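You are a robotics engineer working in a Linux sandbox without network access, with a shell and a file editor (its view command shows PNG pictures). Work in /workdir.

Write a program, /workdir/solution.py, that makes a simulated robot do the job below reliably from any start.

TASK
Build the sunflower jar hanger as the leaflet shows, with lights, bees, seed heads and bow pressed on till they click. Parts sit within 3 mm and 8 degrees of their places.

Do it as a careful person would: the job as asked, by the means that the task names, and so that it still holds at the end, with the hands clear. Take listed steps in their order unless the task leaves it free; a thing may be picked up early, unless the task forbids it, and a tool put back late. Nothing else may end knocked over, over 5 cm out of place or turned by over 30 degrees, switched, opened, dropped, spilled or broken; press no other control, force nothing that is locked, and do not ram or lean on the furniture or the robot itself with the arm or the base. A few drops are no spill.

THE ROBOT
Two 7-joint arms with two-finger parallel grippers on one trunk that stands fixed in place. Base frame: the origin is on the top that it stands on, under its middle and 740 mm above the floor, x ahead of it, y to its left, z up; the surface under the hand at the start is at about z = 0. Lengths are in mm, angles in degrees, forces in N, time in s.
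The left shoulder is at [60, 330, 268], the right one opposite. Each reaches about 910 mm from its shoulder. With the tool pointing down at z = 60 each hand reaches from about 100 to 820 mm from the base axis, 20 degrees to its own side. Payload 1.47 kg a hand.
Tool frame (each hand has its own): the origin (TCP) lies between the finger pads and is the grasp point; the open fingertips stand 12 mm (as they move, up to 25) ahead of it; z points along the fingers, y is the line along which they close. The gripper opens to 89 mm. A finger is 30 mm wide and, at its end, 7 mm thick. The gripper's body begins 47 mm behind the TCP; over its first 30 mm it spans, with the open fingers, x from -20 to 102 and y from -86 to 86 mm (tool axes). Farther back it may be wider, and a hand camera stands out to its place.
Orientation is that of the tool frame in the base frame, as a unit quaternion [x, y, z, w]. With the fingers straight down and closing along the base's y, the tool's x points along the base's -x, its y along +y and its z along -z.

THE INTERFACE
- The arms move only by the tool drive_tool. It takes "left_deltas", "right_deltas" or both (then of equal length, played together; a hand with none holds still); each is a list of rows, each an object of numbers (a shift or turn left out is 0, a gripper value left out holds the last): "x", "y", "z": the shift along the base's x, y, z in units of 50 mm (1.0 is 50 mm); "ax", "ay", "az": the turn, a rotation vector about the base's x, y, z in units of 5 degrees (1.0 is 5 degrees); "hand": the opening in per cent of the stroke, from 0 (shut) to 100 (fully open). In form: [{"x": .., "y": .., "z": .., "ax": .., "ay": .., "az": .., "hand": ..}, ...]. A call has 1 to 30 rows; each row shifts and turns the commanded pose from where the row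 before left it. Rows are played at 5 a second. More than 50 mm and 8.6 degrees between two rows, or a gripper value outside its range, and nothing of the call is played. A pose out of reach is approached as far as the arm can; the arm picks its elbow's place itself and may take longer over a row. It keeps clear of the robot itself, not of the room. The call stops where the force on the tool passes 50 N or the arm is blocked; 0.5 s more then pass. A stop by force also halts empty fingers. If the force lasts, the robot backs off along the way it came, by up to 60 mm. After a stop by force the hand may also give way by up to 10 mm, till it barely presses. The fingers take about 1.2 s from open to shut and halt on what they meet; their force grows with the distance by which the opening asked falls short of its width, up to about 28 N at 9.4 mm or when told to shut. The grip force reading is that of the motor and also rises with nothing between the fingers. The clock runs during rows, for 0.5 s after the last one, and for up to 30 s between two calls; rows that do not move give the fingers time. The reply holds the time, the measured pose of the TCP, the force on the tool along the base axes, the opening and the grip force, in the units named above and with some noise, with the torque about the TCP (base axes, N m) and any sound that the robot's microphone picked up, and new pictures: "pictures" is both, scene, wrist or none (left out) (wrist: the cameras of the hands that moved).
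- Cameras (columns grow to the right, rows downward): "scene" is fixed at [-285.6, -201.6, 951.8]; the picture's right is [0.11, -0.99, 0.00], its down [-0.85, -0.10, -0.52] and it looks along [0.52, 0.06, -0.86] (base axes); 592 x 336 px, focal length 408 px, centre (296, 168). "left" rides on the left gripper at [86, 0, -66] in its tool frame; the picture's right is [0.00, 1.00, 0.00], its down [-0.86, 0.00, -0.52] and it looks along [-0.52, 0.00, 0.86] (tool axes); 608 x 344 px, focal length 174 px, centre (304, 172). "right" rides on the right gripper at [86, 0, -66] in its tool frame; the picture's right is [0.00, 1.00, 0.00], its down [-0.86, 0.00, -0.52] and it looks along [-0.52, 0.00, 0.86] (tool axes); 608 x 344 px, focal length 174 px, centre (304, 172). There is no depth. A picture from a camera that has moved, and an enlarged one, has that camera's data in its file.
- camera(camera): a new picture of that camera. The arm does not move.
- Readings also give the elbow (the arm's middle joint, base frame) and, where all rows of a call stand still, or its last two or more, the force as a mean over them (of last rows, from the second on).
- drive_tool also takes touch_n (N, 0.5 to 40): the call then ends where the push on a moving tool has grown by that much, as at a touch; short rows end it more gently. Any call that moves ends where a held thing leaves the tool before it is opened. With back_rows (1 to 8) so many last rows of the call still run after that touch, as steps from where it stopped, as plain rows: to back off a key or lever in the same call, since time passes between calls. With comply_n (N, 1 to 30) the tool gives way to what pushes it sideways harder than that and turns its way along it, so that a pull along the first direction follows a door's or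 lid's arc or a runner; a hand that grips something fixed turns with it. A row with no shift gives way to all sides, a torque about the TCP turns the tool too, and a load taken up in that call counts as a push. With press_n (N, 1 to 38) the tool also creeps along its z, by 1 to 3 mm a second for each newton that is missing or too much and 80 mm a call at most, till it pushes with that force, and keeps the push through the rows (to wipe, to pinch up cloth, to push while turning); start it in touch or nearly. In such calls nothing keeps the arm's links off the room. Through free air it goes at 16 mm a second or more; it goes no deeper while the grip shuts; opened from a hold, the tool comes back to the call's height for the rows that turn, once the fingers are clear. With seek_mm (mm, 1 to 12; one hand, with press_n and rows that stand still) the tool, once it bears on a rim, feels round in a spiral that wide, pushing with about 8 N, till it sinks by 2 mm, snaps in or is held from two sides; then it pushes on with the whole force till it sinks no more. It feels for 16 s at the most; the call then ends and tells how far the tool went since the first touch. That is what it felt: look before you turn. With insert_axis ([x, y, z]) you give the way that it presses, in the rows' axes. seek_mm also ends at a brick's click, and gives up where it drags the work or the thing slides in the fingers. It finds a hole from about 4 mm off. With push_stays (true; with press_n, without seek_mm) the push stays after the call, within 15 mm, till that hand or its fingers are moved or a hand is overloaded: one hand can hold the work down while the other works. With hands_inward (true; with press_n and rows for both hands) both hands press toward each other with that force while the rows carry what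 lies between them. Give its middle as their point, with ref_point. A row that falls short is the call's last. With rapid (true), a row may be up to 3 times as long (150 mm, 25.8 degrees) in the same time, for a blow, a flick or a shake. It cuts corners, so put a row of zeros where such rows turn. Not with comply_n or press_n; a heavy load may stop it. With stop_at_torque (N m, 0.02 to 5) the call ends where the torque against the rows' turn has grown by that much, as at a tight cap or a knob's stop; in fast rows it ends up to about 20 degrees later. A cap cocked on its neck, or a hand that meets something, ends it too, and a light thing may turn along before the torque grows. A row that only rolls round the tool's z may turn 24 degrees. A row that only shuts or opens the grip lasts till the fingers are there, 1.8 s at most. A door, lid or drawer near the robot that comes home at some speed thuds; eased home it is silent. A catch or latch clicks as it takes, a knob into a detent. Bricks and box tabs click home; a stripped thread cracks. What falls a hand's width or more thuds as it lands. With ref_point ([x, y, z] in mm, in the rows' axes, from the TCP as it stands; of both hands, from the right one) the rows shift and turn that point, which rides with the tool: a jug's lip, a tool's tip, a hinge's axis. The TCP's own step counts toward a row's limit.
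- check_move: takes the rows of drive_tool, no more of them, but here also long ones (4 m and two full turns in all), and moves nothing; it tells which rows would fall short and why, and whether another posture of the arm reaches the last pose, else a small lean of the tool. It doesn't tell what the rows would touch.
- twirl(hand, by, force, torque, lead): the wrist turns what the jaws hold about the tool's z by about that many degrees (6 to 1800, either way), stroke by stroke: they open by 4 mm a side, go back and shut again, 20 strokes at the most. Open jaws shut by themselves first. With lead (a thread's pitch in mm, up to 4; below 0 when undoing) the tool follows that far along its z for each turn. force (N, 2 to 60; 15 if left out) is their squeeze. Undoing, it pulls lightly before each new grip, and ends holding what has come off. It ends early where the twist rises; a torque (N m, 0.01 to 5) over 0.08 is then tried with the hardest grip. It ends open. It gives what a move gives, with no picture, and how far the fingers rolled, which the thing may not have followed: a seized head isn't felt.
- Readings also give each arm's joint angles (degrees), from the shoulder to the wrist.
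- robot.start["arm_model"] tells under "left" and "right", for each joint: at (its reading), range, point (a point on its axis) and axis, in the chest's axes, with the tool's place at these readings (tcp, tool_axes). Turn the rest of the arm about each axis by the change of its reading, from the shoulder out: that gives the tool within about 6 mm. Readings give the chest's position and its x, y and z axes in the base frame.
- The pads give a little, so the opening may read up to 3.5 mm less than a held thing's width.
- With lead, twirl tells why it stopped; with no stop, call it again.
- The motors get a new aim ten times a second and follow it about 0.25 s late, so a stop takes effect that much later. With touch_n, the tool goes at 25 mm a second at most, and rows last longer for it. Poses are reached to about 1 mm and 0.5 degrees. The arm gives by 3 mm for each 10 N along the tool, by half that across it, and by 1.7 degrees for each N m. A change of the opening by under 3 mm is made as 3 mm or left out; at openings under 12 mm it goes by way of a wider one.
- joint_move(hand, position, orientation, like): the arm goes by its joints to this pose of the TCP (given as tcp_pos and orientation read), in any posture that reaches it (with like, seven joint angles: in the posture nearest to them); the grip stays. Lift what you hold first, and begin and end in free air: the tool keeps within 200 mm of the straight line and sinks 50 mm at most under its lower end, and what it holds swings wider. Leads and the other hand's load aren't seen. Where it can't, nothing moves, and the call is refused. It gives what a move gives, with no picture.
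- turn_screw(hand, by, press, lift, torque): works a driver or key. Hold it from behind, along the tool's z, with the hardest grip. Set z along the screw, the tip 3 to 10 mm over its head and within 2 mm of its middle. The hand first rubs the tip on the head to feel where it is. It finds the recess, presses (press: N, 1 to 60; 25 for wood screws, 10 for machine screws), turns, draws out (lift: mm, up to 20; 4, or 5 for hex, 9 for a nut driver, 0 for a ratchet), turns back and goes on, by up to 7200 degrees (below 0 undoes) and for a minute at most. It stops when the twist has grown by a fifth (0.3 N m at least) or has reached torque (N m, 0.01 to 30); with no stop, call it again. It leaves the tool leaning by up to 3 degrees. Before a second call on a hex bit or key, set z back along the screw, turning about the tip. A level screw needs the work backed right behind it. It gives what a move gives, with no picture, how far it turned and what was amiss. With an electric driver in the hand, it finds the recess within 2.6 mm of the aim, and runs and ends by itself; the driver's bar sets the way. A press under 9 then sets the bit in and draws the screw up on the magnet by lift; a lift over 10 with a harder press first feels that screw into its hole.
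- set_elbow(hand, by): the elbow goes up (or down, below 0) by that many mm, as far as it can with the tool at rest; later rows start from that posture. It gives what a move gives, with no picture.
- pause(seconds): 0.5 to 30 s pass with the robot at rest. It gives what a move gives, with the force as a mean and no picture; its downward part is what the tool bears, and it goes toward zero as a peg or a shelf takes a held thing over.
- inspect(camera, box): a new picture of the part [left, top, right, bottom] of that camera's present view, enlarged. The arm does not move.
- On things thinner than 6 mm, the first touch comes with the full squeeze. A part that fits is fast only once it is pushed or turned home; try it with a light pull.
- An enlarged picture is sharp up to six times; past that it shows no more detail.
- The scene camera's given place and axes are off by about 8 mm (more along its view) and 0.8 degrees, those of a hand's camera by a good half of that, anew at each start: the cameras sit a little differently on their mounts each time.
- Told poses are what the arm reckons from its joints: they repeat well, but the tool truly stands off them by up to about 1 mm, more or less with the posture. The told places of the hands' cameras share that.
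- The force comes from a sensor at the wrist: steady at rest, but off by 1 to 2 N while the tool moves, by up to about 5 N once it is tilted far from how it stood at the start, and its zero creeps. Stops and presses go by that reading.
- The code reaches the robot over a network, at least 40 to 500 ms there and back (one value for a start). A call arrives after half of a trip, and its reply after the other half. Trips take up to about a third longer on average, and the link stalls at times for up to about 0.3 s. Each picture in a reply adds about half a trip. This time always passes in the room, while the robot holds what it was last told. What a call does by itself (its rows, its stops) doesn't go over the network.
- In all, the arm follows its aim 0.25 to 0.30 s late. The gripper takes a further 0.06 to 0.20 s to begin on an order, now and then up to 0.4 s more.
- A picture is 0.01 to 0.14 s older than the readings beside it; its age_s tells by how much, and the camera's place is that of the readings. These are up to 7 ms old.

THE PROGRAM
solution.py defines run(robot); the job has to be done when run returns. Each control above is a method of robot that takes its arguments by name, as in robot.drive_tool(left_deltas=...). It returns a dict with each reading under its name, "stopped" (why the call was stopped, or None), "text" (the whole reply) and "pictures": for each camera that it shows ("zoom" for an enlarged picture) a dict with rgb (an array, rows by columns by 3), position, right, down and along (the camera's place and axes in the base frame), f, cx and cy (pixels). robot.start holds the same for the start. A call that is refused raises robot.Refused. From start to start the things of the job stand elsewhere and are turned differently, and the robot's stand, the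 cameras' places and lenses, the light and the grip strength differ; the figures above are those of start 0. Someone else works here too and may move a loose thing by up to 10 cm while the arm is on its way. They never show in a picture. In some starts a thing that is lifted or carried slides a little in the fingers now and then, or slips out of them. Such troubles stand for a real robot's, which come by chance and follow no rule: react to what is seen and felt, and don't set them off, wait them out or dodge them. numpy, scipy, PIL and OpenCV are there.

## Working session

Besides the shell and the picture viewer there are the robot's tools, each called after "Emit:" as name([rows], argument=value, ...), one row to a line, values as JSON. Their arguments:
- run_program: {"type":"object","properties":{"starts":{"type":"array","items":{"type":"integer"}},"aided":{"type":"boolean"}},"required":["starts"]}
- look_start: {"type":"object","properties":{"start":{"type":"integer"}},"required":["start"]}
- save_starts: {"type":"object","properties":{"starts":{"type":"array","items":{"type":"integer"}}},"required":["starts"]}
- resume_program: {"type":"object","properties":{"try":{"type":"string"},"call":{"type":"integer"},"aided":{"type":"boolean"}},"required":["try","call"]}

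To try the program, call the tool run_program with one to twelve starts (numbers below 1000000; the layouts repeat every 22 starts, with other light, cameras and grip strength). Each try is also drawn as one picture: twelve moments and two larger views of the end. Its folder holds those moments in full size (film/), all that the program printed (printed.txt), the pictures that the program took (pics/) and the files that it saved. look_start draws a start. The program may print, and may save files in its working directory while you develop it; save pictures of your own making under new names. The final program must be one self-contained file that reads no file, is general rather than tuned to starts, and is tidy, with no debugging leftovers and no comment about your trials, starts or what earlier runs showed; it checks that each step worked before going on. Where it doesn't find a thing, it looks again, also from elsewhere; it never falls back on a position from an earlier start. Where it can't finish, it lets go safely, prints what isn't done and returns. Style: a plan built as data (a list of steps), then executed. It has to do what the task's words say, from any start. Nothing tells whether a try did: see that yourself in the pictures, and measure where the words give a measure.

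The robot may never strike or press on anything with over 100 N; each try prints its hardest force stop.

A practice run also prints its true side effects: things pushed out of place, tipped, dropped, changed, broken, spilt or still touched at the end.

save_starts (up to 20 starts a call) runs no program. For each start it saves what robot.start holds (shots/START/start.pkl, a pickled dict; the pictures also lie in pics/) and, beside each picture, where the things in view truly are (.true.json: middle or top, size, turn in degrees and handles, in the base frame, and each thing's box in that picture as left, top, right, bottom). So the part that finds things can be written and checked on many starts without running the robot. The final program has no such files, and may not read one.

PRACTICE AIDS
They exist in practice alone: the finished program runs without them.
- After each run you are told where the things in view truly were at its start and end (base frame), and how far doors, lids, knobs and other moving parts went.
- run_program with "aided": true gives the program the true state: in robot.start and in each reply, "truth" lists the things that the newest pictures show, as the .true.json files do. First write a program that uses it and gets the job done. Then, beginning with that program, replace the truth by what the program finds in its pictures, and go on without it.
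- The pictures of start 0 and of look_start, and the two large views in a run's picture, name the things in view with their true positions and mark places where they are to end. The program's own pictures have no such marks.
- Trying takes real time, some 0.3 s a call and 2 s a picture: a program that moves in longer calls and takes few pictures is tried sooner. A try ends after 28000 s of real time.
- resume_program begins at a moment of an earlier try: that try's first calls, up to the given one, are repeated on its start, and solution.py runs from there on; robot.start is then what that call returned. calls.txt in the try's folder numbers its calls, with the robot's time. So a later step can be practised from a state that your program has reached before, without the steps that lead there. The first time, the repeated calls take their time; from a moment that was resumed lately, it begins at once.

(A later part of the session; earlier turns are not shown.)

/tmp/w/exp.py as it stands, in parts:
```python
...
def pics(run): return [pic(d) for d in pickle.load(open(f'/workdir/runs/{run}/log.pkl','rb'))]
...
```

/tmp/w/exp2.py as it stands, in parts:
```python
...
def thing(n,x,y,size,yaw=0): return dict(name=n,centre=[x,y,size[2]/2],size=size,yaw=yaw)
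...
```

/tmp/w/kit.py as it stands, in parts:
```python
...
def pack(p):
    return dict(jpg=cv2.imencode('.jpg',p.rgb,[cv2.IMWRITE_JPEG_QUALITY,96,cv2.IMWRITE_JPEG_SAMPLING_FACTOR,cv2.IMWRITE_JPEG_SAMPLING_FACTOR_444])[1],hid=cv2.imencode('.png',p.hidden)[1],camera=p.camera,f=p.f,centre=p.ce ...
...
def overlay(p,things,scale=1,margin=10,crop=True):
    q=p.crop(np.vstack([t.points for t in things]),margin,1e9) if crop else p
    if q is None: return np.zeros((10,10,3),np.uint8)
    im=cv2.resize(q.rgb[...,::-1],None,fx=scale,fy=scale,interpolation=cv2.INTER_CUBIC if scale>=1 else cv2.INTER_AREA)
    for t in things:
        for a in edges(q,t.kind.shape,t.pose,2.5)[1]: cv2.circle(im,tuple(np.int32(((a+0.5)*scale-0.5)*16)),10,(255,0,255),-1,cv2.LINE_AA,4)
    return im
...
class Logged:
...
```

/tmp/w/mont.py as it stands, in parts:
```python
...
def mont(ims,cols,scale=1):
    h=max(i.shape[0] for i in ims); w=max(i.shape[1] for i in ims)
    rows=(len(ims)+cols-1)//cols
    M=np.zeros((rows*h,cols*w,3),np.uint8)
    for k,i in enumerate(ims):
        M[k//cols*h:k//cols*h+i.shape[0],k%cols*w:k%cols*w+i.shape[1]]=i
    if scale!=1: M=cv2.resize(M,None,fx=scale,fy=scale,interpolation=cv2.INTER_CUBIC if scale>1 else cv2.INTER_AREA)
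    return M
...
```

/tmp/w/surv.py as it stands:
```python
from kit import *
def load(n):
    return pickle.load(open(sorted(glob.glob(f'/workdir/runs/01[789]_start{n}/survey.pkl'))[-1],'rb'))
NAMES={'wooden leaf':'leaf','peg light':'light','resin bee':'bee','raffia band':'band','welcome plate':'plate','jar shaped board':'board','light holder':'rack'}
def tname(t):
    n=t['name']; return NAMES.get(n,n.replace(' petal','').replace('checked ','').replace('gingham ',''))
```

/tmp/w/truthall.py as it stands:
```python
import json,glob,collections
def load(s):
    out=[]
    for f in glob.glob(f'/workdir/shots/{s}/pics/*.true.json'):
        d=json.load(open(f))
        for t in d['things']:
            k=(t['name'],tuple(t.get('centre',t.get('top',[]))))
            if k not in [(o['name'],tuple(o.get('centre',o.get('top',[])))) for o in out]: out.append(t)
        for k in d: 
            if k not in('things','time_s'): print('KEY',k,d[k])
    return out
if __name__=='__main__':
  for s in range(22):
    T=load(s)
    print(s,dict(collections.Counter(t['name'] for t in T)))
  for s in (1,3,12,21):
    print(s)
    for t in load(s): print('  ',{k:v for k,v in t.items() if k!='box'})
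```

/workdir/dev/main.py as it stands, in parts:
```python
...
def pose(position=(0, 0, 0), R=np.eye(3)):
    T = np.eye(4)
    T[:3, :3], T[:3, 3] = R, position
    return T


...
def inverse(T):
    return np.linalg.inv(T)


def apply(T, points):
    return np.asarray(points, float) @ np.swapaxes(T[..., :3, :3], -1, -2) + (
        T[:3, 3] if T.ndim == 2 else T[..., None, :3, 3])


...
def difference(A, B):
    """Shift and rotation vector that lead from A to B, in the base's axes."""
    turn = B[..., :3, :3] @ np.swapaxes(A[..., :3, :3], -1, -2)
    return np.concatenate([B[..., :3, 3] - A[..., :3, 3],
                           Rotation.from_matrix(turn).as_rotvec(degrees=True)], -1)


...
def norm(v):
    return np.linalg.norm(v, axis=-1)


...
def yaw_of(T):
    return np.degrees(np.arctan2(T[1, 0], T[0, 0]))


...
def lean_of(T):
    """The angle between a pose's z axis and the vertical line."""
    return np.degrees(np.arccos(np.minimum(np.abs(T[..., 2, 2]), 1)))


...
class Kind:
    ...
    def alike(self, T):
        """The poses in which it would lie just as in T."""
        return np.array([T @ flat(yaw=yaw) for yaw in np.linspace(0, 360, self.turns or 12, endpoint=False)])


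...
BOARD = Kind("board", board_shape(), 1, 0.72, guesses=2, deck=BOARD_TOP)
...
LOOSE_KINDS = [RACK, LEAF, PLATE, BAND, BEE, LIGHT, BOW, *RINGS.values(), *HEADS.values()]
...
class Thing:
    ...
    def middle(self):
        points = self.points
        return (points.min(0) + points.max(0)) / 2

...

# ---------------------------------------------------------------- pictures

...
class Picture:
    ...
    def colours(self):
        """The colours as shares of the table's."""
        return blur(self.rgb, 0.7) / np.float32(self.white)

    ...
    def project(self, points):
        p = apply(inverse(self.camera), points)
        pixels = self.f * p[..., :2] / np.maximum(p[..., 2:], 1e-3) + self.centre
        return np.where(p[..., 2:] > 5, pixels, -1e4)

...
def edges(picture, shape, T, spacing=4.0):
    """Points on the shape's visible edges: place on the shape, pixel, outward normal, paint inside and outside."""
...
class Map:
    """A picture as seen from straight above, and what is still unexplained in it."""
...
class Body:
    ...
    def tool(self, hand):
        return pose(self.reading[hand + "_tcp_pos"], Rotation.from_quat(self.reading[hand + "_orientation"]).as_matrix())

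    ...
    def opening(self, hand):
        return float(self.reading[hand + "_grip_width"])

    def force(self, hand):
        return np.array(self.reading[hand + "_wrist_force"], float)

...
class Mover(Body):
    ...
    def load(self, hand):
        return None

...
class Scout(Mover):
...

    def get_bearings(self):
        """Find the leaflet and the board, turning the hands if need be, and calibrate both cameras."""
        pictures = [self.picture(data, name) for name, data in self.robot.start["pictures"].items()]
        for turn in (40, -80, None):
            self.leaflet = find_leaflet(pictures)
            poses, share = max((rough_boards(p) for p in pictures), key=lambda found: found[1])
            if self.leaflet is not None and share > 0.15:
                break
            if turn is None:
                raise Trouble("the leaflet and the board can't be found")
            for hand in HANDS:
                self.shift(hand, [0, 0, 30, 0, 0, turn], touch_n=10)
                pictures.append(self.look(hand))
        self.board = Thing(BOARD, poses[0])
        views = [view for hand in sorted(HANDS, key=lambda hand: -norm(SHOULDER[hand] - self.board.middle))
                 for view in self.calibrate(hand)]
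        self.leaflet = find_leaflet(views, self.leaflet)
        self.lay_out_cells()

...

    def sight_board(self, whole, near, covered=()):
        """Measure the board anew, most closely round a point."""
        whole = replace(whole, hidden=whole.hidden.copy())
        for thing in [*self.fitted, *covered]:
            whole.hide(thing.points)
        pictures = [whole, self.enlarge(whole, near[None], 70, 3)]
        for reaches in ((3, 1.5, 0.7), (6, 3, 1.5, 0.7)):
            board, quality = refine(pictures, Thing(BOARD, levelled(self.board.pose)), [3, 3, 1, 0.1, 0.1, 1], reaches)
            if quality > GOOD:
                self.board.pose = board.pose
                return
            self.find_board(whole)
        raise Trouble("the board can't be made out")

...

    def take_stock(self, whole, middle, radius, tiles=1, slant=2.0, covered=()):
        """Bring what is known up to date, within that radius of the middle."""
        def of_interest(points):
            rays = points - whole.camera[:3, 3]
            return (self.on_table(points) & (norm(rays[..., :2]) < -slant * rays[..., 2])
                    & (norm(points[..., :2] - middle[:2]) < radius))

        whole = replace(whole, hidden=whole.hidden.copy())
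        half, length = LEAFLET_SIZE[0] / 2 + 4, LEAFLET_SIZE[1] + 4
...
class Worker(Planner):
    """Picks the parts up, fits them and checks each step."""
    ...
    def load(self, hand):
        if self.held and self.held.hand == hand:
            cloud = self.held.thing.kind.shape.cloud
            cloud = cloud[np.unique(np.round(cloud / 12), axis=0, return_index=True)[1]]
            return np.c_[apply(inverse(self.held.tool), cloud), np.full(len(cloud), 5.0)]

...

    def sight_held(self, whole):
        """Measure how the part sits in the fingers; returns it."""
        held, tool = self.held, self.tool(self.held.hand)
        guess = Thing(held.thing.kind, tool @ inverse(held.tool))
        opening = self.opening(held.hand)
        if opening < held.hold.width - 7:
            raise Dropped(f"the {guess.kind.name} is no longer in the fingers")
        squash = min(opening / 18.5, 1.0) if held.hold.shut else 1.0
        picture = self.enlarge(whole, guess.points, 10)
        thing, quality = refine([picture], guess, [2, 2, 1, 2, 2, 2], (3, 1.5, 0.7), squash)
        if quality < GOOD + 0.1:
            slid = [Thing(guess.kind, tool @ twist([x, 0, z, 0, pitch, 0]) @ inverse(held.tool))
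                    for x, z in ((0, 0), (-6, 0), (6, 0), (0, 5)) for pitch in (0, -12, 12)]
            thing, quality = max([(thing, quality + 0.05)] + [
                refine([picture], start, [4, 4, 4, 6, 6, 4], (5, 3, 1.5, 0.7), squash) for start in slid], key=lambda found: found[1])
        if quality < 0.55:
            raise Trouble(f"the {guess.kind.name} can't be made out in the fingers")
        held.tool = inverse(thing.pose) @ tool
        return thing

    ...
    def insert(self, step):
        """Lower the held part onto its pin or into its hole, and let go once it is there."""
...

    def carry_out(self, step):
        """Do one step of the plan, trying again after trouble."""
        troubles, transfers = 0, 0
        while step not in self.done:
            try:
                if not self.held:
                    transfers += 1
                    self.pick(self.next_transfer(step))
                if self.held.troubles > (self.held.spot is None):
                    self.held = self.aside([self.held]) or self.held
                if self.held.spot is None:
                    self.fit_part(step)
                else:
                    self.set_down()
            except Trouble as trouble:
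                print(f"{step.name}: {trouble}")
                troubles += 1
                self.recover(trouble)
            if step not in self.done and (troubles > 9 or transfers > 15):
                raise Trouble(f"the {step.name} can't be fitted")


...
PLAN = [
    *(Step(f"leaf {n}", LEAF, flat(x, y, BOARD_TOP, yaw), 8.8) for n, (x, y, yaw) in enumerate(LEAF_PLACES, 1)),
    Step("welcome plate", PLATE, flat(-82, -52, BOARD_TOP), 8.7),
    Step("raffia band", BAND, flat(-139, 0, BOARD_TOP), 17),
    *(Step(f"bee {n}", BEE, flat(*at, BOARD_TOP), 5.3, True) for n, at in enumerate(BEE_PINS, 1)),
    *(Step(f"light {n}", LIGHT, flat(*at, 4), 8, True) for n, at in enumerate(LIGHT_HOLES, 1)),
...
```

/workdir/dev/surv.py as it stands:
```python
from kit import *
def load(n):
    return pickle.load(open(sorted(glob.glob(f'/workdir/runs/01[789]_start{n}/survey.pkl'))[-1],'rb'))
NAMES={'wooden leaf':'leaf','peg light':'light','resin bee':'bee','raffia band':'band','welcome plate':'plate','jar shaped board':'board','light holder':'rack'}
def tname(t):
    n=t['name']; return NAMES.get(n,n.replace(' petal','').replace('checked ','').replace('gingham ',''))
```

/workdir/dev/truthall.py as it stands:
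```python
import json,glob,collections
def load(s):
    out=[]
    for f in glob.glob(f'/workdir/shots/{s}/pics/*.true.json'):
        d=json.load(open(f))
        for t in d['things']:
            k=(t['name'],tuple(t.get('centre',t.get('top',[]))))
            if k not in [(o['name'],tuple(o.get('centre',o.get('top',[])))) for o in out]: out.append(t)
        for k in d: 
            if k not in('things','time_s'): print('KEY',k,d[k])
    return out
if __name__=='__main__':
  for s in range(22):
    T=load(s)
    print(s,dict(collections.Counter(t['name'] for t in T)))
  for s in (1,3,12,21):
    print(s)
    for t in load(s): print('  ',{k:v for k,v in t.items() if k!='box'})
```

```bash
cd /workdir/dev; cat > dbg.py <<'E'
"dev wrapper: trace.txt, ov/*.jpg overlays, pics pickles, worker states"
from kit import *
from surv import tname
import main, traceback, io
OBJ={}
for k in [BOARD,*LOOSE_KINDS]:
    OBJ['k'+k.name]=k
    for i,h in enumerate(k.holds): OBJ[f'h{i}{k.name}']=h
for s in PLAN: OBJ['s'+s.name]=s
IDS={id(v):k for k,v in OBJ.items()}
class P(pickle.Pickler):
    def persistent_id(s,o): return IDS.get(id(o))
class U(pickle.Unpickler):
    def persistent_load(s,k): return OBJ[k]
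def dump(o,f): P(open(f,'wb')).dump(o)
def undump(f): return U(open(f,'rb')).load()
def r1(a,n=1): return np.round(np.asarray(a,float),n).tolist()
def instrument(robot,resume=None):
    R=Logged(robot); out=open('trace.txt','w'); os.makedirs('ov',exist_ok=True); os.makedirs('st',exist_ok=True); S=dict(w=None,fits=[],t0=time.time())
    def tr(*a): print(f"[{R.n} {S['w'].reading.get('t',0):.0f}s]",*a,file=out,flush=True)
    def wrapm(cls,name,before=None,after=None):
        old=getattr(cls,name)
        def f(self,*a,**k):
            S['w']=self; c0=time.process_time(); ctx=before(self,*a,**k) if before else None
            try: r=old(self,*a,**k)
            except Trouble as e:
                if after and name in('sight_held','sight_board'): save(name+'_FAIL')
                raise
            if after: after(self,r,ctx,time.process_time()-c0,*a,**k)
            return r
        setattr(cls,name,f)
    oldref=main.refine
    def refine(pictures,thing,*a,**k):
        r=oldref(pictures,thing,*a,**k); S['fits'].append((pictures,thing,r)); return r
    main.refine=refine
    def save(name,best=None):
        if not S['fits']: return 0
        pics,guess,(th,q)=best or max(S['fits'],key=lambda f:f[2][1]); p=pics[-1]
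        im=overlay(p,[th],1,14); 
        if max(im.shape)<400: im=overlay(p,[th],400/max(im.shape),14)
        cv2.putText(im,'%d %s q%.2f'%(R.n,th.kind.name,q),(2,14),0,0.5,(0,0,255),1); cv2.imwrite(f'ov/{R.n:04d}_{name}.jpg',im)
        dump(dict(pics=[pack(p) for p in pics],guess=guess,thing=th,q=q,truth=list(R.truth.values()),board=S['w'].board.pose,held=S['w'].held),f'st/{R.n:04d}_{name}.pkl')
        return q
    def clear(s,*a,**k): S['fits']=[]; R.truth={}
    def truthof(th):
        c=[t for t in R.truth.values() if tname(t)==th.kind.name and 'centre' in t]
        if not c: return ''
        t=min(c,key=lambda t:norm(np.array(t['centre'])-th.middle)); return f"T{t['centre']} y{t['yaw']} tilt{t['tilt']} z{t['foot_top_z']}"
    def desc(th): return f'{th.kind.name}@{r1(th.middle)} y{yaw_of(th.pose):.1f} l{lean_of(th.pose):.1f}'
    W=main.Worker
    wrapm(W,'get_bearings',after=lambda s,r,c,dt:tr('bearings leaflet',r1(s.leaflet[:2,3]),r1(yaw_of(s.leaflet)),desc(s.board),truthof(s.board),'cpu%.0f'%dt))
    def b_held(s,whole): clear(s); return s.held.tool.copy()
    wrapm(W,'sight_held',b_held,lambda s,r,c,dt,whole:tr('  held q%.2f'%save('held'),'n',len(S['fits']),'moved',r1(difference(inverse(c),inverse(s.held.tool))),'w',s.opening(s.held.hand),desc(r),truthof(r)))
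    def b_board(s,*a,**k): clear(s); return s.board.pose.copy()
    wrapm(W,'sight_board',b_board,lambda s,r,c,dt,whole,near,*a:tr('  board q%.2f'%save('board'),'n',len(S['fits']),'moved',r1(apply(s.board.pose@inverse(c),near)-near),r1(difference(c,s.board.pose)[3:],2)))
    def b_stock(s,*a,**k): clear(s); S['map']=None; return list(s.things)
    oldthings=main.Map.things
    def things(self,others):
        r=oldthings(self,others); S['map']=(self,others,*r); return r
    main.Map.things=things
    def a_stock(s,r,old,dt,whole,middle,radius,*a,**k):
        if not S['map']: return tr('  stock nothing')
        m,others,th,unk=S['map']
        tr('  stock',r1(middle[:2],0),radius,'cpu%.0f'%dt,'found',[f'{t.kind.name}{r1(t.middle[:2],0)}' for t in th] if len(th)>2 else [desc(t)+' '+truthof(t) for t in th],'unk',len(unk),'known',len(s.things))
        im=np.clip(m.colours[...,::-1]*150,0,255).astype(np.uint8); im[m.seen==0]//=3; k=2 if radius<200 else 1; im=cv2.resize(im,None,fx=k,fy=k)
        for t in th:
            for a in edges(m.top,t.kind.shape,t.pose,2.5)[1]: cv2.circle(im,tuple(np.int32(((a+.5)*k-.5)*16)),8,(255,0,255),-1,cv2.LINE_AA,4)
            cv2.putText(im,t.kind.name,tuple(np.int32(m.top.project(t.middle)*k+[10,-20])),0,0.4,(255,0,0),1)
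        for a in m.top.project(unk): cv2.circle(im,tuple(np.int32(a*k)),1,(0,0,255),-1)
        cv2.putText(im,'%d'%R.n,(2,14),0,0.5,(0,0,255),1); cv2.imwrite(f'ov/{R.n:04d}_stock.jpg',im)
        dump(dict(pics=[pack(m.picture)],middle=middle,radius=radius,others=others,found=th,truth=list(R.truth.values())),f'st/{R.n:04d}_stock.pkl')
    wrapm(W,'take_stock',b_stock,a_stock)
    def a_plan(s,t,c,dt,step): tr(' plan',step.name,'cpu%.0f'%dt,*([desc(t.thing),t.hand,'c%.1f'%t.cost,'tilt%.0f'%lean_of(t.thing.pose@t.tool),'open',t.opening,'' if t.spot is None else f'-> {r1(t.spot[:2,3],0)}'] if t else ['None']))
    wrapm(W,'plan',after=a_plan)
    wrapm(W,'pick',after=lambda s,r,c,dt,t:tr('  picked w',s.opening(t.hand)))
    wrapm(W,'lower',after=lambda s,r,c,dt,hand,goal,force,*a:tr('  lower F',force,'left %.1f'%r,'off',r1(s.tool(hand)[:2,3]-goal[:2,3]),'F',r1(s.force(hand))))
    wrapm(W,'press',before=lambda s,*a:s.clicks,after=lambda s,r,c,dt,*a:tr('  PRESS',a[0].name,r,'clicks',s.clicks-c))
    def a_check(s,th,c,dt,step,hand):
        q=save('check',S['fits'][-1]); seat=s.board.pose@step.seat; th=S['fits'][-1][2][0]
        rel=min((difference(np.eye(4),inverse(T)@th.pose) for T in step.kind.alike(seat)),key=lambda d:norm(d[3:]))
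        tr('  CHECK',step.name,'q%.2f'%q,'rel',r1(rel),desc(th),truthof(th))
    wrapm(W,'check',after=a_check)
    def b_step(s,step):
        tr('STEP',step.name,'real %.0f'%(time.time()-S['t0'])); dump({k:v for k,v in s.__dict__.items() if k!='robot' and k!='reading'}|dict(reading={k:v for k,v in s.reading.items() if k not in('pictures','truth')}),f'st/{R.n:04d}_state.pkl')
    wrapm(W,'carry_out',b_step)
    def b_rec(s,t):
        tr('TROUBLE',type(t).__name__,t); dump({k:v for k,v in s.__dict__.items() if k!='robot' and k!='reading'}|dict(reading={k:v for k,v in s.reading.items() if k not in('pictures','truth')}),f'st/{R.n:04d}_trouble.pkl')
    wrapm(W,'recover',b_rec)
    if resume:
        def gb(self): S['w']=self; st=undump(resume); self.__dict__.update(st)
        W.get_bearings=gb
    try: main.run(R)
    except Exception: traceback.print_exc(file=sys.stdout); traceback.print_exc(file=out)
    if S['w']: tr('END real %.0f'%(time.time()-S['t0']))
def restore(f):
    st=undump(f); w=main.Worker.__new__(main.Worker); w.__dict__.update(st); return w
E
cat > ../solution.py <<'E'
import sys; sys.path.insert(0,'/workdir/dev')
import dbg
def run(robot): dbg.instrument(robot)
E
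cp ../solution.py wrapper.py; python3 -c "import dbg"
```

```text
(no output)
```

Emit:
run_program(starts=[9,16], aided=true)

```text
start 9: the program ran to its end; ended at 436 s after 393 calls; force stops 0; side effects: jar light is still touched; picture: runs/020_start9/film.png
truly, at the start (base frame, mm): jar shaped board middle [384.0, -215.0, 27.0], turned -81.0 degrees; wooden leaf middle [167.0, -199.0, 5.0], turned 89.0 degrees; wooden leaf middle [298.0, -611.0, 5.0], turned 147.0 degrees; wooden leaf middle [518.0, -537.0, 5.0], turned -19.0 degrees; large orange petal ring middle [251.0, -755.0, 6.0], turned 25.0 degrees; large yellow petal ring middle [222.0, -482.0, 6.0], turned -67.0 degrees; small orange petal ring middle [623.0, -672.0, 6.0], turned 179.0 degrees; small yellow petal ring middle [602.0, -492.0, 6.0], turned -175.0 degrees; raffia band middle [289.0, 21.0, 6.0], turned -97.0 degrees; welcome plate middle [299.0, 93.0, 5.0], turned 5.0 degrees; peg light middle [182.0, 102.0, 6.0], turned -137.0 degrees; peg light middle [229.0, 139.0, 6.0], turned -145.0 degrees; peg light middle [287.0, 323.0, 6.0], turned -134.0 degrees; peg light middle [218.0, -102.0, 6.0], turned 135.0 degrees; peg light middle [419.0, 31.0, 6.0], turned 40.0 degrees; resin bee middle [552.0, 88.0, 7.0], turned 60.0 degrees
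truly, at the end (base frame, mm): jar shaped board middle [387.0, -219.0, 27.0], turned -81.0 degrees; wooden leaf middle [336.0, -271.0, 17.0], turned 114.0 degrees; wooden leaf middle [431.0, -347.0, 17.0], turned 162.0 degrees; wooden leaf middle [463.0, -285.0, 17.0], turned -60.0 degrees; large orange petal ring middle [251.0, -755.0, 6.0], turned 25.0 degrees; large yellow petal ring middle [222.0, -482.0, 6.0], turned -67.0 degrees; small orange petal ring middle [623.0, -672.0, 6.0], turned 179.0 degrees; small yellow petal ring middle [602.0, -492.0, 6.0], turned -175.0 degrees; raffia band middle [366.0, -91.0, 18.0], turned -81.0 degrees; welcome plate middle [324.0, -156.0, 17.0], turned 10.0 degrees; peg light middle [182.0, 102.0, 6.0], turned -137.0 degrees; peg light middle [229.0, 139.0, 6.0], turned -145.0 degrees; peg light middle [287.0, 323.0, 6.0], turned -134.0 degrees; peg light middle [218.0, -102.0, 6.0], turned 135.0 degrees; peg light middle [114.0, -534.0, 562.0], turned -81.0 degrees; resin bee middle [391.0, -157.0, 20.0], turned 100.0 degrees
leaf 3: there is no free way for the left arm
light 1: the spot for the light isn't free
light 1: the light can't be brought to its place in this grip
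light 1: the light can't be brought to its place in this grip
light 1: the light can't be brought to its place in this grip
light 1: the light can't be brought to its place in this grip
light 1: the light can't be brought to its place in this grip
light 1: the light can't be brought to its place in this grip
light 1: the light can't be brought to its place in this grip
light 1: the light can't be brought to its place in this grip
light 1: the light can't be brought to its place in this grip
Stopped: the light 1 can't be fitted.
Not done: light 1, light 2, light 3, light 4, light 5, large orange ring, small orange ring, large yellow ring, small yellow ring, red seed head, brown seed head, bow

start 16: the program ran to its end; ended at 516 s after 457 calls; force stops 0; side effects: jar light is still touched; picture: runs/020_start16/film.png
truly, at the start (base frame, mm): jar shaped board middle [321.0, -202.0, 27.0], turned 88.0 degrees; wooden leaf middle [180.0, -511.0, 5.0], turned 86.0 degrees; wooden leaf middle [478.0, -305.0, 5.0], turned -163.0 degrees; wooden leaf middle [289.0, -428.0, 5.0], turned -4.0 degrees; large orange petal ring middle [305.0, -525.0, 6.0], turned -93.0 degrees; large yellow petal ring middle [414.0, -478.0, 6.0], turned 96.0 degrees; small orange petal ring middle [489.0, -710.0, 6.0], turned 121.0 degrees; small yellow petal ring middle [600.0, -476.0, 6.0], turned -16.0 degrees; raffia band middle [323.0, 30.0, 6.0], turned 85.0 degrees; welcome plate middle [581.0, 260.0, 5.0], turned -115.0 degrees; peg light middle [192.0, 105.0, 6.0], turned 163.0 degrees; peg light middle [479.0, 78.0, 6.0], turned 110.0 degrees; peg light middle [435.0, 62.0, 6.0], turned -176.0 degrees; peg light middle [224.0, 267.0, 6.0], turned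 144.0 degrees; peg light middle [491.0, -129.0, 6.0], turned 27.0 degrees; resin bee middle [458.0, 335.0, 7.0], turned 125.0 degrees
truly, at the end (base frame, mm): jar shaped board middle [322.0, -204.0, 27.0], turned 88.0 degrees; wooden leaf middle [382.0, -163.0, 17.0], turned 103.0 degrees; wooden leaf middle [261.0, -125.0, 17.0], turned -72.0 degrees; wooden leaf middle [305.0, -70.0, 17.0], turned 150.0 degrees; large orange petal ring middle [305.0, -525.0, 6.0], turned -93.0 degrees; large yellow petal ring middle [414.0, -478.0, 6.0], turned 96.0 degrees; small orange petal ring middle [489.0, -710.0, 6.0], turned 121.0 degrees; small yellow petal ring middle [600.0, -476.0, 6.0], turned -16.0 degrees; raffia band middle [317.0, -333.0, 18.0], turned 88.0 degrees; welcome plate middle [371.0, -279.0, 17.0], turned 178.0 degrees; peg light middle [192.0, 105.0, 6.0], turned 163.0 degrees; peg light middle [117.0, 537.0, 563.0], turned -3.0 degrees; peg light middle [224.0, 267.0, 6.0], turned 144.0 degrees; resin bee middle [305.0, -264.0, 20.0], turned -92.0 degrees; resin bee middle [361.0, -218.0, 20.0], turned -92.0 degrees; resin bee middle [403.0, -64.0, 20.0], turned -92.0 degrees
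leaf 3: the fingers didn't close on the leaf
leaf 3: the leaf isn't where it was
light 1: the light can't be made out in the fingers
light 1: the light can't be made out in the fingers
light 1: the light can't be made out in the fingers
light 1: the light can't be made out in the fingers
light 1: the light can't be made out in the fingers
light 1: the light can't be made out in the fingers
light 1: the light can't be made out in the fingers
light 1: the light can't be made out in the fingers
light 1: the light can't be made out in the fingers
light 1: the light can't be made out in the fingers
Stopped: the light 1 can't be fitted.
Not done: light 1, light 2, light 3, light 4, light 5, large orange ring, small orange ring, large yellow ring, small yellow ring, red seed head, brown seed head, bow
```

```bash
cd /workdir; cut -c1-230 runs/020_start9/trace.txt | head -150
```

```text
[59 51s] bearings leaflet [535.6, -200.3] -0.0 board@[389.3, -223.9, 26.5] y-80.8 l0.0 T[384.0, -215.0, 27.0] y-81.0 tilt0 z[0.0, 53.0] cpu7
[59 51s] STEP leaf 1 real 44
[59 51s]  plan leaf 1 cpu0 None
[73 56s]   stock [336.0, -220.0] 444.0 cpu9 found ['rack[383.0, 163.0]', 'large yellow ring[223.0, -480.0]', 'leaf[299.0, -609.0]', 'leaf[519.0, -536.0]', 'leaf[168.0, -198.0]', 'red seed head[391.0, -456.0]', 'bee[464.0, 122.0]',
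[73 56s]  plan leaf 1 cpu0 leaf@[518.6, -535.9, 4.5] y160.7 l0.0 right c1.6 tilt0 open 38 
[78 72s]   stock [519.0, -536.0] 85.00000084451257 cpu1 found ['leaf@[517.7, -537.3, 4.5] y160.5 l0.0 T[518.0, -537.0, 5.0] y-19.0 tilt0 z[0.0, 9.0]'] unk 62 known 11
[84 83s]   picked w 26.0
[89 88s]   held q0.93 n 1 moved [-0.7, 0.5, 0.4, 0.7, -0.1, -0.1] w 26.0 leaf@[459.3, -279.8, 37.3] y119.0 l0.7 T[460.0, -281.0, 38.0] y-61.0 tilt0 z[33.0, 43.0]
[90 88s]   board q1.02 n 1 moved [-0.2, -0.3, 0.0] [0.03, -0.16, -0.01]
[93 93s]   lower F 4 left 7.1 off [0.5, 0.3] F [-0.2, -0.1, 0.2]
[98 96s]   held q0.93 n 1 moved [-0.0, 0.0, -0.2, 0.2, 0.0, 0.0] w 26.0 leaf@[459.8, -280.9, 36.9] y119.0 l0.4 T[460.0, -282.0, 37.0] y-61.0 tilt1 z[32.0, 43.0]
[99 96s]   board q1.03 n 1 moved [-0.0, -0.2, -0.0] [-0.0, 0.0, 0.0]
[102 102s]   lower F 4 left -0.3 off [-0.1, 0.1] F [-0.2, 0.1, 0.5]
[105 103s]   held q0.92 n 1 moved [-0.3, -0.2, -0.0, 0.0, -0.4, 0.0] w 26.0 leaf@[459.5, -280.3, 16.2] y119.4 l0.2 T[460.0, -281.0, 17.0] y-61.0 tilt1 z[12.0, 21.0]
[111 108s]   board q1.03 n 1 moved [0.3, 0.1, 0.1] [-0.01, 0.01, 0.01]
[112 108s]   CHECK leaf 1 q0.90 rel [-0.1, 0.3, -0.7, 0.8, 0.1, 0.1] leaf@[459.8, -280.4, 15.9] y-60.7 l0.9 T[460.0, -281.0, 17.0] y-61.0 tilt0 z[12.0, 21.0]
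[112 108s] STEP leaf 2 real 97
[112 108s]  plan leaf 2 cpu0 leaf@[298.9, -608.6, 4.5] y146.8 l0.0 right c1.4 tilt0 open 38 
[117 113s]   stock [299.0, -609.0] 85.00000084451257 cpu1 found ['leaf@[297.8, -611.0, 4.5] y146.9 l0.0 T[298.0, -611.0, 5.0] y147.0 tilt0 z[0.0, 9.0]'] unk 0 known 10
[123 123s]   picked w 26.0
[128 129s]   held q0.94 n 1 moved [-0.4, -0.2, 0.7, 0.3, 0.2, -0.0] w 26.0 leaf@[426.9, -342.2, 36.9] y161.3 l0.5 T[427.0, -343.0, 37.0] y161.0 tilt0 z[33.0, 42.0]
[129 129s]   board q1.05 n 1 moved [-0.3, -0.1, 0.0] [0.07, 0.03, 0.01]
[132 134s]   lower F 4 left -0.9 off [0.1, -0.8] F [0.2, 0.1, 0.4]
[135 136s]   held q0.91 n 1 moved [-0.5, -0.0, -0.2, 0.0, 0.1, -0.0] w 26.0 leaf@[426.5, -343.2, 15.8] y161.3 l0.4 T[427.0, -344.0, 17.0] y161.0 tilt0 z[12.0, 21.0]
[141 141s]   board q1.04 n 1 moved [0.3, -0.2, 0.1] [-0.03, 0.01, -0.01]
[142 141s]   CHECK leaf 2 q0.92 rel [0.1, -0.3, -0.7, 0.5, -0.2, -0.0] leaf@[427.1, -343.3, 15.9] y-18.8 l0.7 T[427.0, -344.0, 17.0] y161.0 tilt0 z[12.0, 21.0]
[142 141s] STEP leaf 3 real 128
[142 141s]  plan leaf 3 cpu0 leaf@[167.8, -198.3, 4.5] y89.2 l0.0 left c4.8 tilt14 open 38 
[144 145s] TROUBLE Trouble there is no free way for the left arm
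[144 145s]  plan leaf 3 cpu0 leaf@[167.8, -198.3, 4.5] y89.2 l0.0 left c6.0 tilt14 open 38 
[152 156s]   stock [168.0, -198.0] 85.00000084451257 cpu1 found ['leaf@[166.5, -200.7, 4.5] y89.1 l0.0 T[167.0, -199.0, 5.0] y89.0 tilt0 z[0.0, 9.0]'] unk 0 known 9
[158 166s]   picked w 26.0
[164 172s]   held q0.98 n 1 moved [-0.6, 0.1, 1.1, -0.3, -0.2, 0.2] w 26.0 leaf@[334.1, -267.8, 37.0] y114.1 l0.5 T[334.0, -266.0, 38.0] y114.0 tilt0 z[33.0, 43.0]
[165 172s]   board q1.01 n 1 moved [-0.9, -1.4, -0.3] [-0.03, 0.13, -0.05]
[168 178s]   lower F 4 left -1.0 off [0.3, -0.2] F [-0.1, 0.5, 2.5]
[171 179s]   held q0.90 n 1 moved [-0.2, -0.1, -0.6, -0.3, -0.3, 0.0] w 26.0 leaf@[333.0, -268.5, 15.9] y114.0 l0.4 T[333.0, -266.0, 17.0] y114.0 tilt0 z[12.0, 21.0]
[177 184s]   board q1.01 n 1 moved [-0.2, 0.4, 0.0] [0.01, 0.0, -0.05]
[178 184s]   CHECK leaf 3 q0.94 rel [-0.1, 0.1, -0.7, 0.7, 0.0, -0.1] leaf@[332.6, -267.8, 15.6] y-65.9 l0.7 T[333.0, -266.0, 17.0] y114.0 tilt0 z[12.0, 21.0]
[178 184s] STEP welcome plate real 170
[178 184s]  plan welcome plate cpu0 None
[194 190s]   stock [246.0, 170.0] 444.0 cpu7 found ['rack[383.0, 160.0]', 'band[289.0, 21.0]', 'plate[299.0, 93.0]', 'bee[552.0, 87.0]', 'bee[464.0, 118.0]', 'bee[650.0, 121.0]', 'bow[260.0, 217.0]', 'light[420.0, 30.0]', 'light[1
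[194 190s]  plan welcome plate cpu0 plate@[299.2, 93.3, 4.5] y-85.2 l0.0 left c1.3 tilt0 open 66 
[199 202s]   stock [299.0, 93.0] 85.7 cpu1 found ['plate@[298.8, 92.5, 4.5] y-85.1 l0.0 T[299.0, 93.0, 5.0] y5.0 tilt0 z[0.0, 9.0]'] unk 0 known 14
[205 213s]   picked w 53.5
[210 218s]   held q0.96 n 1 moved [-0.3, 0.2, 0.1, -0.1, 0.1, 0.7] w 53.5 plate@[320.7, -152.6, 37.2] y-81.2 l0.1 T[321.0, -152.0, 37.0] y9.0 tilt0 z[33.0, 42.0]
[211 218s]   board q1.01 n 1 moved [-0.1, 0.1, 0.2] [-0.06, -0.06, -0.01]
[214 224s]   lower F 4 left -0.1 off [0.2, -0.4] F [-0.3, 0.2, 0.3]
[217 225s]   held q0.96 n 1 moved [-0.3, -0.3, -0.1, 0.0, 0.0, 0.0] w 53.5 plate@[319.9, -153.0, 16.5] y-80.7 l0.1 T[321.0, -152.0, 17.0] y9.0 tilt0 z[12.0, 21.0]
[223 230s]   board q1.00 n 1 moved [-0.2, -0.1, 0.1] [-0.01, 0.02, -0.01]
[224 230s]   CHECK welcome plate q1.06 rel [0.5, 0.2, -0.2, 0.1, 0.0, 0.3] plate@[320.1, -153.0, 16.4] y-80.6 l0.1 T[321.0, -152.0, 17.0] y9.0 tilt0 z[12.0, 21.0]
[224 230s] STEP raffia band real 224
[224 230s]  plan raffia band cpu0 band@[289.1, 21.3, 5.7] y83.2 l0.0 left c1.4 tilt0 open 44 
[229 235s]   stock [289.0, 21.0] 130.81539140043924 cpu1 found ['band@[288.2, 20.5, 5.6] y83.3 l0.0 T[289.0, 21.0, 6.0] y-97.0 tilt0 z[0.0, 11.0]'] unk 0 known 13
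[235 245s]   picked w 31.5
[240 250s]   held q1.04 n 1 moved [-0.2, -0.1, 0.1, -0.3, 0.1, 0.5] w 31.5 band@[362.2, -87.5, 47.1] y98.6 l0.8 T[363.0, -87.0, 47.0] y-81.0 tilt1 z[41.0, 53.0]
[241 250s]   board q1.09 n 1 moved [-0.2, 0.3, -0.1] [-0.0, -0.0, 0.0]
[244 257s]   lower F 4 left -0.0 off [0.2, 0.2] F [-0.1, 0.2, 2.5]
[247 258s]   held q0.95 n 1 moved [0.4, 0.2, -0.1, -0.4, -0.1, -0.0] w 31.5 band@[362.5, -87.4, 17.7] y99.1 l0.3 T[363.0, -87.0, 18.0] y-81.0 tilt0 z[12.0, 23.0]
[253 263s]   board q1.00 n 1 moved [0.1, 0.0, 0.1] [0.02, -0.0, -0.01]
[254 263s]   CHECK raffia band q0.97 rel [-0.3, 0.7, 1.0, 0.7, -0.3, -0.1] band@[362.6, -87.3, 18.8] y-81.0 l0.8 T[363.0, -86.0, 18.0] y-81.0 tilt0 z[12.0, 23.0]
[254 263s] STEP bee 1 real 265
[254 263s]  plan bee 1 cpu0 bee@[552.2, 87.3, 7.3] y-120.5 l0.0 left c1.2 tilt0 open 31 
[260 270s]   stock [552.0, 87.0] 71.0 cpu0 found ['bee@[551.2, 86.3, 7.3] y-120.6 l0.0 T[552.0, 88.0, 7.0] y60.0 tilt0 z[0.0, 15.0]'] unk 0 known 12
[266 279s]   picked w 18.9
[271 285s]   held q0.83 n 1 moved [-0.1, 0.2, -0.1, -0.0, -0.0, 0.2] w 18.9 bee@[388.2, -153.1, 37.1] y-80.9 l0.6 T[388.0, -152.0, 37.0] y99.0 tilt1 z[30.0, 45.0]
[272 285s]   board q0.90 n 1 moved [0.5, -0.4, -0.3] [0.03, 0.01, 0.01]
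[275 290s]   lower F 4 left 1.4 off [0.5, -0.1] F [-0.3, 0.2, 0.1]
[278 291s]   held q0.79 n 13 moved [0.2, -0.1, -0.2, 0.0, 0.4, -0.0] w 18.9 bee@[388.3, -153.9, 20.7] y-80.9 l0.6 T[388.0, -153.0, 21.0] y99.0 tilt0 z[13.0, 28.0]
[283 301s]   lower F 3 left 1.6 off [-0.1, -0.6] F [0.0, 0.2, 0.2]
[286 305s]   lower F 3 left 0.3 off [1.8, -2.1] F [-0.9, 1.3, 1.4]
[287 306s]   PRESS bee 1 ('left', np.float64(1.3000000000000043)) clicks 1
[291 309s]   board q0.95 n 1 moved [1.9, -2.4, 0.3] [0.01, 0.0, -0.07]
[292 309s]   CHECK bee 1 q1.05 rel [-0.2, 0.0, 0.3, 0.1, 0.2, 0.2] bee@[389.8, -156.2, 19.7] y-80.7 l0.3 T[390.0, -155.0, 20.0] y99.0 tilt0 z[12.0, 27.0]
[292 309s] STEP bee 2 real 332
[292 309s]  plan bee 2 cpu0 bee@[464.2, 118.1, 7.3] y-78.2 l0.0 left c1.1 tilt0 open 31 
[297 313s]   stock [464.0, 118.0] 71.0 cpu0 found ['bee@[463.8, 117.2, 7.3] y-78.3 l0.0 T[390.0, -155.0, 20.0] y99.0 tilt0 z[12.0, 27.0]'] unk 0 known 11
[303 322s]   picked w 18.9
[308 328s]   held q0.82 n 13 moved [-0.1, -0.0, 0.0, 0.1, 0.0, -0.3] w 18.9 bee@[344.4, -211.6, 37.3] y-80.5 l0.4 T[390.0, -155.0, 20.0] y99.0 tilt0 z[12.0, 27.0]
[309 328s]   board q1.01 n 1 moved [-0.2, -0.0, -0.4] [-0.02, 0.01, 0.01]
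[312 333s]   lower F 4 left 1.4 off [0.2, -0.1] F [-0.3, 0.3, -0.1]
[315 334s]   held q0.77 n 13 moved [0.0, -0.0, -0.1, 0.2, 0.2, -0.1] w 18.9 bee@[344.0, -212.2, 20.5] y-81.0 l0.6 T[390.0, -155.0, 20.0] y99.0 tilt0 z[12.0, 27.0]
[321 344s]   lower F 3 left 1.8 off [0.3, -0.3] F [-0.4, -0.3, -0.1]
[324 349s]   lower F 3 left 0.7 off [1.8, -2.3] F [-0.6, 1.2, 1.4]
[325 350s]   PRESS bee 2 ('left', np.float64(1.1000000000000014)) clicks 1
[329 353s]   board q1.02 n 1 moved [1.3, -2.3, 0.3] [-0.02, -0.0, 0.48]
[330 353s]   CHECK bee 2 q1.07 rel [0.0, -0.1, 0.0, -0.1, 0.0, -0.3] bee@[345.2, -214.6, 19.3] y-80.8 l0.1 T[391.0, -157.0, 20.0] y100.0 tilt0 z[12.0, 27.0]
[330 353s] STEP bee 3 real 391
[330 353s]  plan bee 3 cpu0 bee@[649.9, 121.2, 7.3] y0.5 l0.0 right c5.7 tilt14 open 31 
[341 369s]   stock [650.0, 121.0] 71.0 cpu0 found ['bee@[649.4, 122.2, 7.4] y0.6 l0.0 T[391.0, -157.0, 20.0] y100.0 tilt0 z[12.0, 27.0]'] unk 0 known 10
[347 379s]   picked w 18.9
[353 386s]   held q0.76 n 13 moved [0.6, -0.4, -0.0, 0.0, 0.0, -0.0] w 18.9 bee@[334.9, -372.9, 36.5] y-80.4 l0.0 T[345.0, -213.0, 20.0] y99.0 tilt0 z[12.0, 27.0]
[354 386s]   board q0.81 n 1 moved [1.4, 1.8, -0.1] [0.04, 0.01, 0.14]
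[357 392s]   lower F 4 left 1.3 off [0.4, 0.3] F [-0.3, 0.5, 0.2]
[360 393s]   held q0.70 n 13 moved [-0.2, 0.2, -0.2, 0.4, 0.3, 0.1] w 18.9 bee@[337.7, -372.5, 20.7] y-80.6 l0.4 T[346.0, -213.0, 20.0] y99.0 tilt0 z[12.0, 27.0]
[365 402s]   lower F 3 left 1.9 off [0.8, -0.1] F [0.1, 0.2, 0.4]
[368 406s]   lower F 3 left 0.7 off [-0.7, 0.2] F [-0.7, 0.3, 2.6]
[369 407s]   PRESS bee 3 ('right', np.float64(1.2000000000000028)) clicks 1
[373 410s]   board q0.90 n 1 moved [-0.6, -0.3, 0.3] [-0.01, -0.0, -0.19]
[374 410s]   CHECK bee 3 q1.04 rel [0.1, -0.1, -0.1, 0.0, 0.1, -0.3] bee@[336.3, -373.0, 19.3] y-80.8 l0.2 T[345.0, -213.0, 20.0] y99.0 tilt0 z[12.0, 27.0]
[374 410s] STEP light 1 real 454
[374 410s]  plan light 1 cpu1 light@[419.7, 30.4, 6.2] y134.0 l89.0 right c7.2 tilt25 open 25 -> [276.0, 20.0]
[379 417s]   stock [420.0, 30.0] 61.55 cpu0 found ['light@[419.0, 32.1, 6.2] y134.0 l89.0 T[419.0, 31.0, 6.0] y40.0 tilt89 z[-2.0, 14.0]'] unk 0 known 9
[385 426s]   picked w 12.4
[390 431s]   held q0.59 n 13 moved [6.6, 1.0, -3.5, -0.6, 9.6, -0.8] w 12.4 light@[278.3, 19.3, 85.8] y150.1 l9.8 T[275.0, 20.0, 77.0] y-15.0 tilt1 z[60.0, 94.0]
[391 431s]   stock [276.0, 20.0] 120 cpu0 found [] unk 0 known 8
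[391 431s] TROUBLE Trouble the spot for the light isn't free
[391 431s] TROUBLE Trouble the light can't be brought to its place in this grip
[391 431s] TROUBLE Trouble the light can't be brought to its place in this grip
[391 431s] TROUBLE Trouble the light can't be brought to its place in this grip
[391 431s] TROUBLE Trouble the light can't be brought to its place in this grip
[391 431s] TROUBLE Trouble the light can't be brought to its place in this grip
[391 431s] TROUBLE Trouble the light can't be brought to its place in this grip
[391 431s] TROUBLE Trouble the light can't be brought to its place in this grip
[391 431s] TROUBLE Trouble the light can't be brought to its place in this grip
[391 431s] TROUBLE Trouble the light can't be brought to its place in this grip
[393 436s] END real 479
```

```bash
cd /workdir; sed -n '279,291p' runs/020_start9/log.txt | cut -c1-260; grep -n "light 1" runs/020_start16/trace.txt | head -3; tail -25 runs/020_start16/trace.txt | cut -c1-200 | head -16; grep -n -B3 -A3 "didn't close" runs/020_start16/trace.txt | cut -c1-200; cd dev; cat mont.py | head -20; python3 - <<'E'
from kit import *
fs=sorted(glob.glob('/workdir/runs/020_start9/ov/03[5-9]*'))+sorted(glob.glob('/workdir/runs/020_start16/ov/04[2-4]*'))[:6]
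ims=[cv2.imread(f) for f in fs]; ims=[cv2.resize(i,None,fx=300/max(i.shape),fy=300/max(i.shape)) for i in ims]
cv2.imwrite('../v/a.png',mont(ims,5))
E
```

```text
279 292.9 drive_tool {'left_deltas': (1, {'hand': 30.371})} [387.6, -154.7, 40.1] q [69.7, 36.9, -15.8, 99.1, 12.6, 46.1, 147.3] F [-0.2, 0.0, -0.5] w 27.3  
280 294.3 drive_tool {'left_deltas': (4, {'z': 0.3})} [387.2, -154.3, 99.6] q [70.6, 31.1, -17.2, 97.6, 10.5, 53.2, 148.6] F [-0.2, 0.2, -0.3] w 27.3  
281 295.8 drive_tool {'left_deltas': (1, {})} [387.3, -154.4, 99.9] q [70.6, 31.1, -17.2, 97.6, 10.5, 53.2, 148.6] F [0.1, 0.0, -0.5] w 0.0  
282 298.2 drive_tool {'left_deltas': (4, {'x': -0.0, 'y': 0.003, 'z': -0.272, 'ax': -0.033, 'ay': 0.008, 'az': 0.0}), 'touch_n': 8} [387.6, -154.4, 59.2] q [69.6, 34.8, -16.0, 99.1, 12.2, 48.0, 147.4] F [-0.1, 0.2, -0.7] w 0.0  
283 300.6 drive_tool {'left_deltas': (13, {'z': -0.022}), 'touch_n': 3} [387.1, -154.6, 52.7] q [69.6, 35.4, -15.8, 99.3, 12.4, 47.2, 147.3] F [0.0, 0.2, 0.2] w 0.0 stopped in row 9 (left hand): the force on the tool changed by as much 
284 303.0 drive_tool {'left_deltas': (9, {}), 'press_n': 38, 'comply_n': 3} [389.2, -156.6, 50.8] q [69.6, 35.2, -15.7, 100.4, 12.7, 44.8, 147.1] F [-3.4, 4.3, 37.5] w 0.0  snap
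285 304.1 drive_tool {'left_deltas': (2, {'x': -0.039, 'y': 0.052, 'z': 0.118, 'ax': 0.213, 'ay': 0.18, 'az': 0.015})} [389.2, -156.8, 50.9] q [69.5, 35.6, -15.7, 99.6, 12.6, 45.9, 147.2] F [5.1, -7.0, 24.1] w 0.0  
286 305.4 drive_tool {'left_deltas': (6, {'z': -0.019}), 'touch_n': 3} [389.0, -156.1, 51.4] q [69.5, 35.5, -15.7, 99.6, 12.5, 46.0, 147.2] F [-0.9, 1.3, 1.4] w 0.0 stopped in row 4 (left hand): the force on the tool changed by as much 
287 306.4 drive_tool {'left_deltas': (2, {'z': 0.5})} [389.1, -156.2, 100.3] q [70.2, 30.8, -16.8, 98.2, 10.7, 51.9, 148.3] F [-0.5, 0.5, -0.8] w 0.0  
288 308.2 drive_tool {'left_deltas': (1, {'hand': 71.991})} [389.5, -156.7, 100.8] q [70.2, 30.8, -16.8, 98.1, 10.7, 51.9, 148.3] F [-0.3, 0.2, -0.6] w 64.0  
289 309.3 pause {'seconds': 0.5}  
290 None camera {'camera': 'left'}  
291 None inspect {'camera': 'left', 'box': [179, 97, 432, 241]}  
106:[403 464s] STEP light 1 real 474
107:[403 464s]  plan light 1 cpu1 light@[435.4, 62.8, 6.2] y90.4 l89.0 left c9.9 tilt18 open 25 -> [491.0, 180.0]
[377 433s]   picked w 18.9
[382 439s]   held q0.88 n 1 moved [0.3, -0.3, -0.4, 0.1, 0.1, -0.6] w 18.9 bee@[403.2, -63.2, 36.9] y88.6 l0.3 T[361.0, -218.0, 20.0] y-92.0 tilt0 z[12.0, 27.0]
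[383 439s]   board q0.98 n 1 moved [0.1, 0.1, -0.2] [0.0, 0.0, 0.01]
[386 445s]   lower F 4 left 1.4 off [-0.1, -0.5] F [-0.4, -0.2, 0.5]
[389 446s]   held q0.83 n 1 moved [-0.1, 0.2, -0.1, 0.0, 0.1, -0.2] w 18.9 bee@[402.8, -63.0, 20.8] y88.0 l0.1 T[305.0, -264.0, 20.0] y-92.0 tilt0 z[12.0, 27.0]
[394 455s]   lower F 3 left 1.3 off [0.3, -0.1] F [-0.6, 0.1, 1.1]
[397 460s]   lower F 3 left -0.0 off [0.6, 0.2] F [-1.3, 1.0, 2.4]
[398 461s]   PRESS bee 3 ('left', np.float64(1.2999999999999972)) clicks 1
[402 464s]   board q0.97 n 1 moved [0.3, -0.7, -0.1] [-0.03, 0.0, -0.06]
[403 464s]   CHECK bee 3 q1.07 rel [-0.1, 0.0, 0.2, -0.0, 0.2, 0.2] bee@[403.4, -63.4, 19.3] y88.1 l0.2 T[305.0, -264.0, 20.0] y-92.0 tilt0 z[12.0, 27.0]
[403 464s] STEP light 1 real 474
[403 464s]  plan light 1 cpu1 light@[435.4, 62.8, 6.2] y90.4 l89.0 left c9.9 tilt18 open 25 -> [491.0, 180.0]
[408 471s]   stock [435.0, 63.0] 61.55 cpu0 found ['light@[435.6, 62.9, 6.2] y90.6 l89.0 T[435.0, 62.0, 6.0] y-176.0 tilt89 z[-2.0, 14.0]', 'light@[480.1, 78.0, 6.2] y-156.5 l89.0 T[479.0, 78.0, 6.0] 
[414 481s]   picked w 12.6
[419 486s] TROUBLE Trouble the light can't be made out in the fingers
[423 489s] TROUBLE Trouble the light can't be made out in the fingers
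27-[139 143s] STEP leaf 3 real 130
28-[139 143s]  plan leaf 3 cpu0 leaf@[181.4, -510.0, 4.5] y86.0 l0.0 right c4.6 tilt0 open 38 
29-[147 154s]   stock [181.0, -510.0] 85.00000084451257 cpu1 found ['leaf@[180.3, -510.1, 4.5] y85.8 l0.0 T[180.0, -511.0, 5.0] y86.0 tilt0 z[0.0, 9.0]'] unk 0 known 6
30:[153 165s] TROUBLE Trouble the fingers didn't close on the leaf
31-[154 166s]  plan leaf 3 cpu0 leaf@[180.3, -510.1, 4.5] y85.8 l0.0 right c4.3 tilt0 open 38 
32-[159 170s]   stock [180.0, -510.0] 85.00000084451257 cpu0 found [] unk 44 known 5
33-[159 170s] TROUBLE Trouble the leaf isn't where it was
import sys,cv2,numpy as np
def mont(ims,cols,scale=1):
    h=max(i.shape[0] for i in ims); w=max(i.shape[1] for i in ims)
    rows=(len(ims)+cols-1)//cols
    M=np.zeros((rows*h,cols*w,3),np.uint8)
    for k,i in enumerate(ims):
        M[k//cols*h:k//cols*h+i.shape[0],k%cols*w:k%cols*w+i.shape[1]]=i
    if scale!=1: M=cv2.resize(M,None,fx=scale,fy=scale,interpolation=cv2.INTER_CUBIC if scale>1 else cv2.INTER_AREA)
    return M
if __name__=='__main__':
    out,cols,scale=sys.argv[1],int(sys.argv[2]),float(sys.argv[3])
    ims=[]
    for f in sys.argv[4:]:
        i=cv2.imread(f); cv2.putText(i,f[-34:],(3,12),0,0.4,(0,0,255),1); ims.append(i)
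    cv2.imwrite(out,mont(ims,cols,scale))
```

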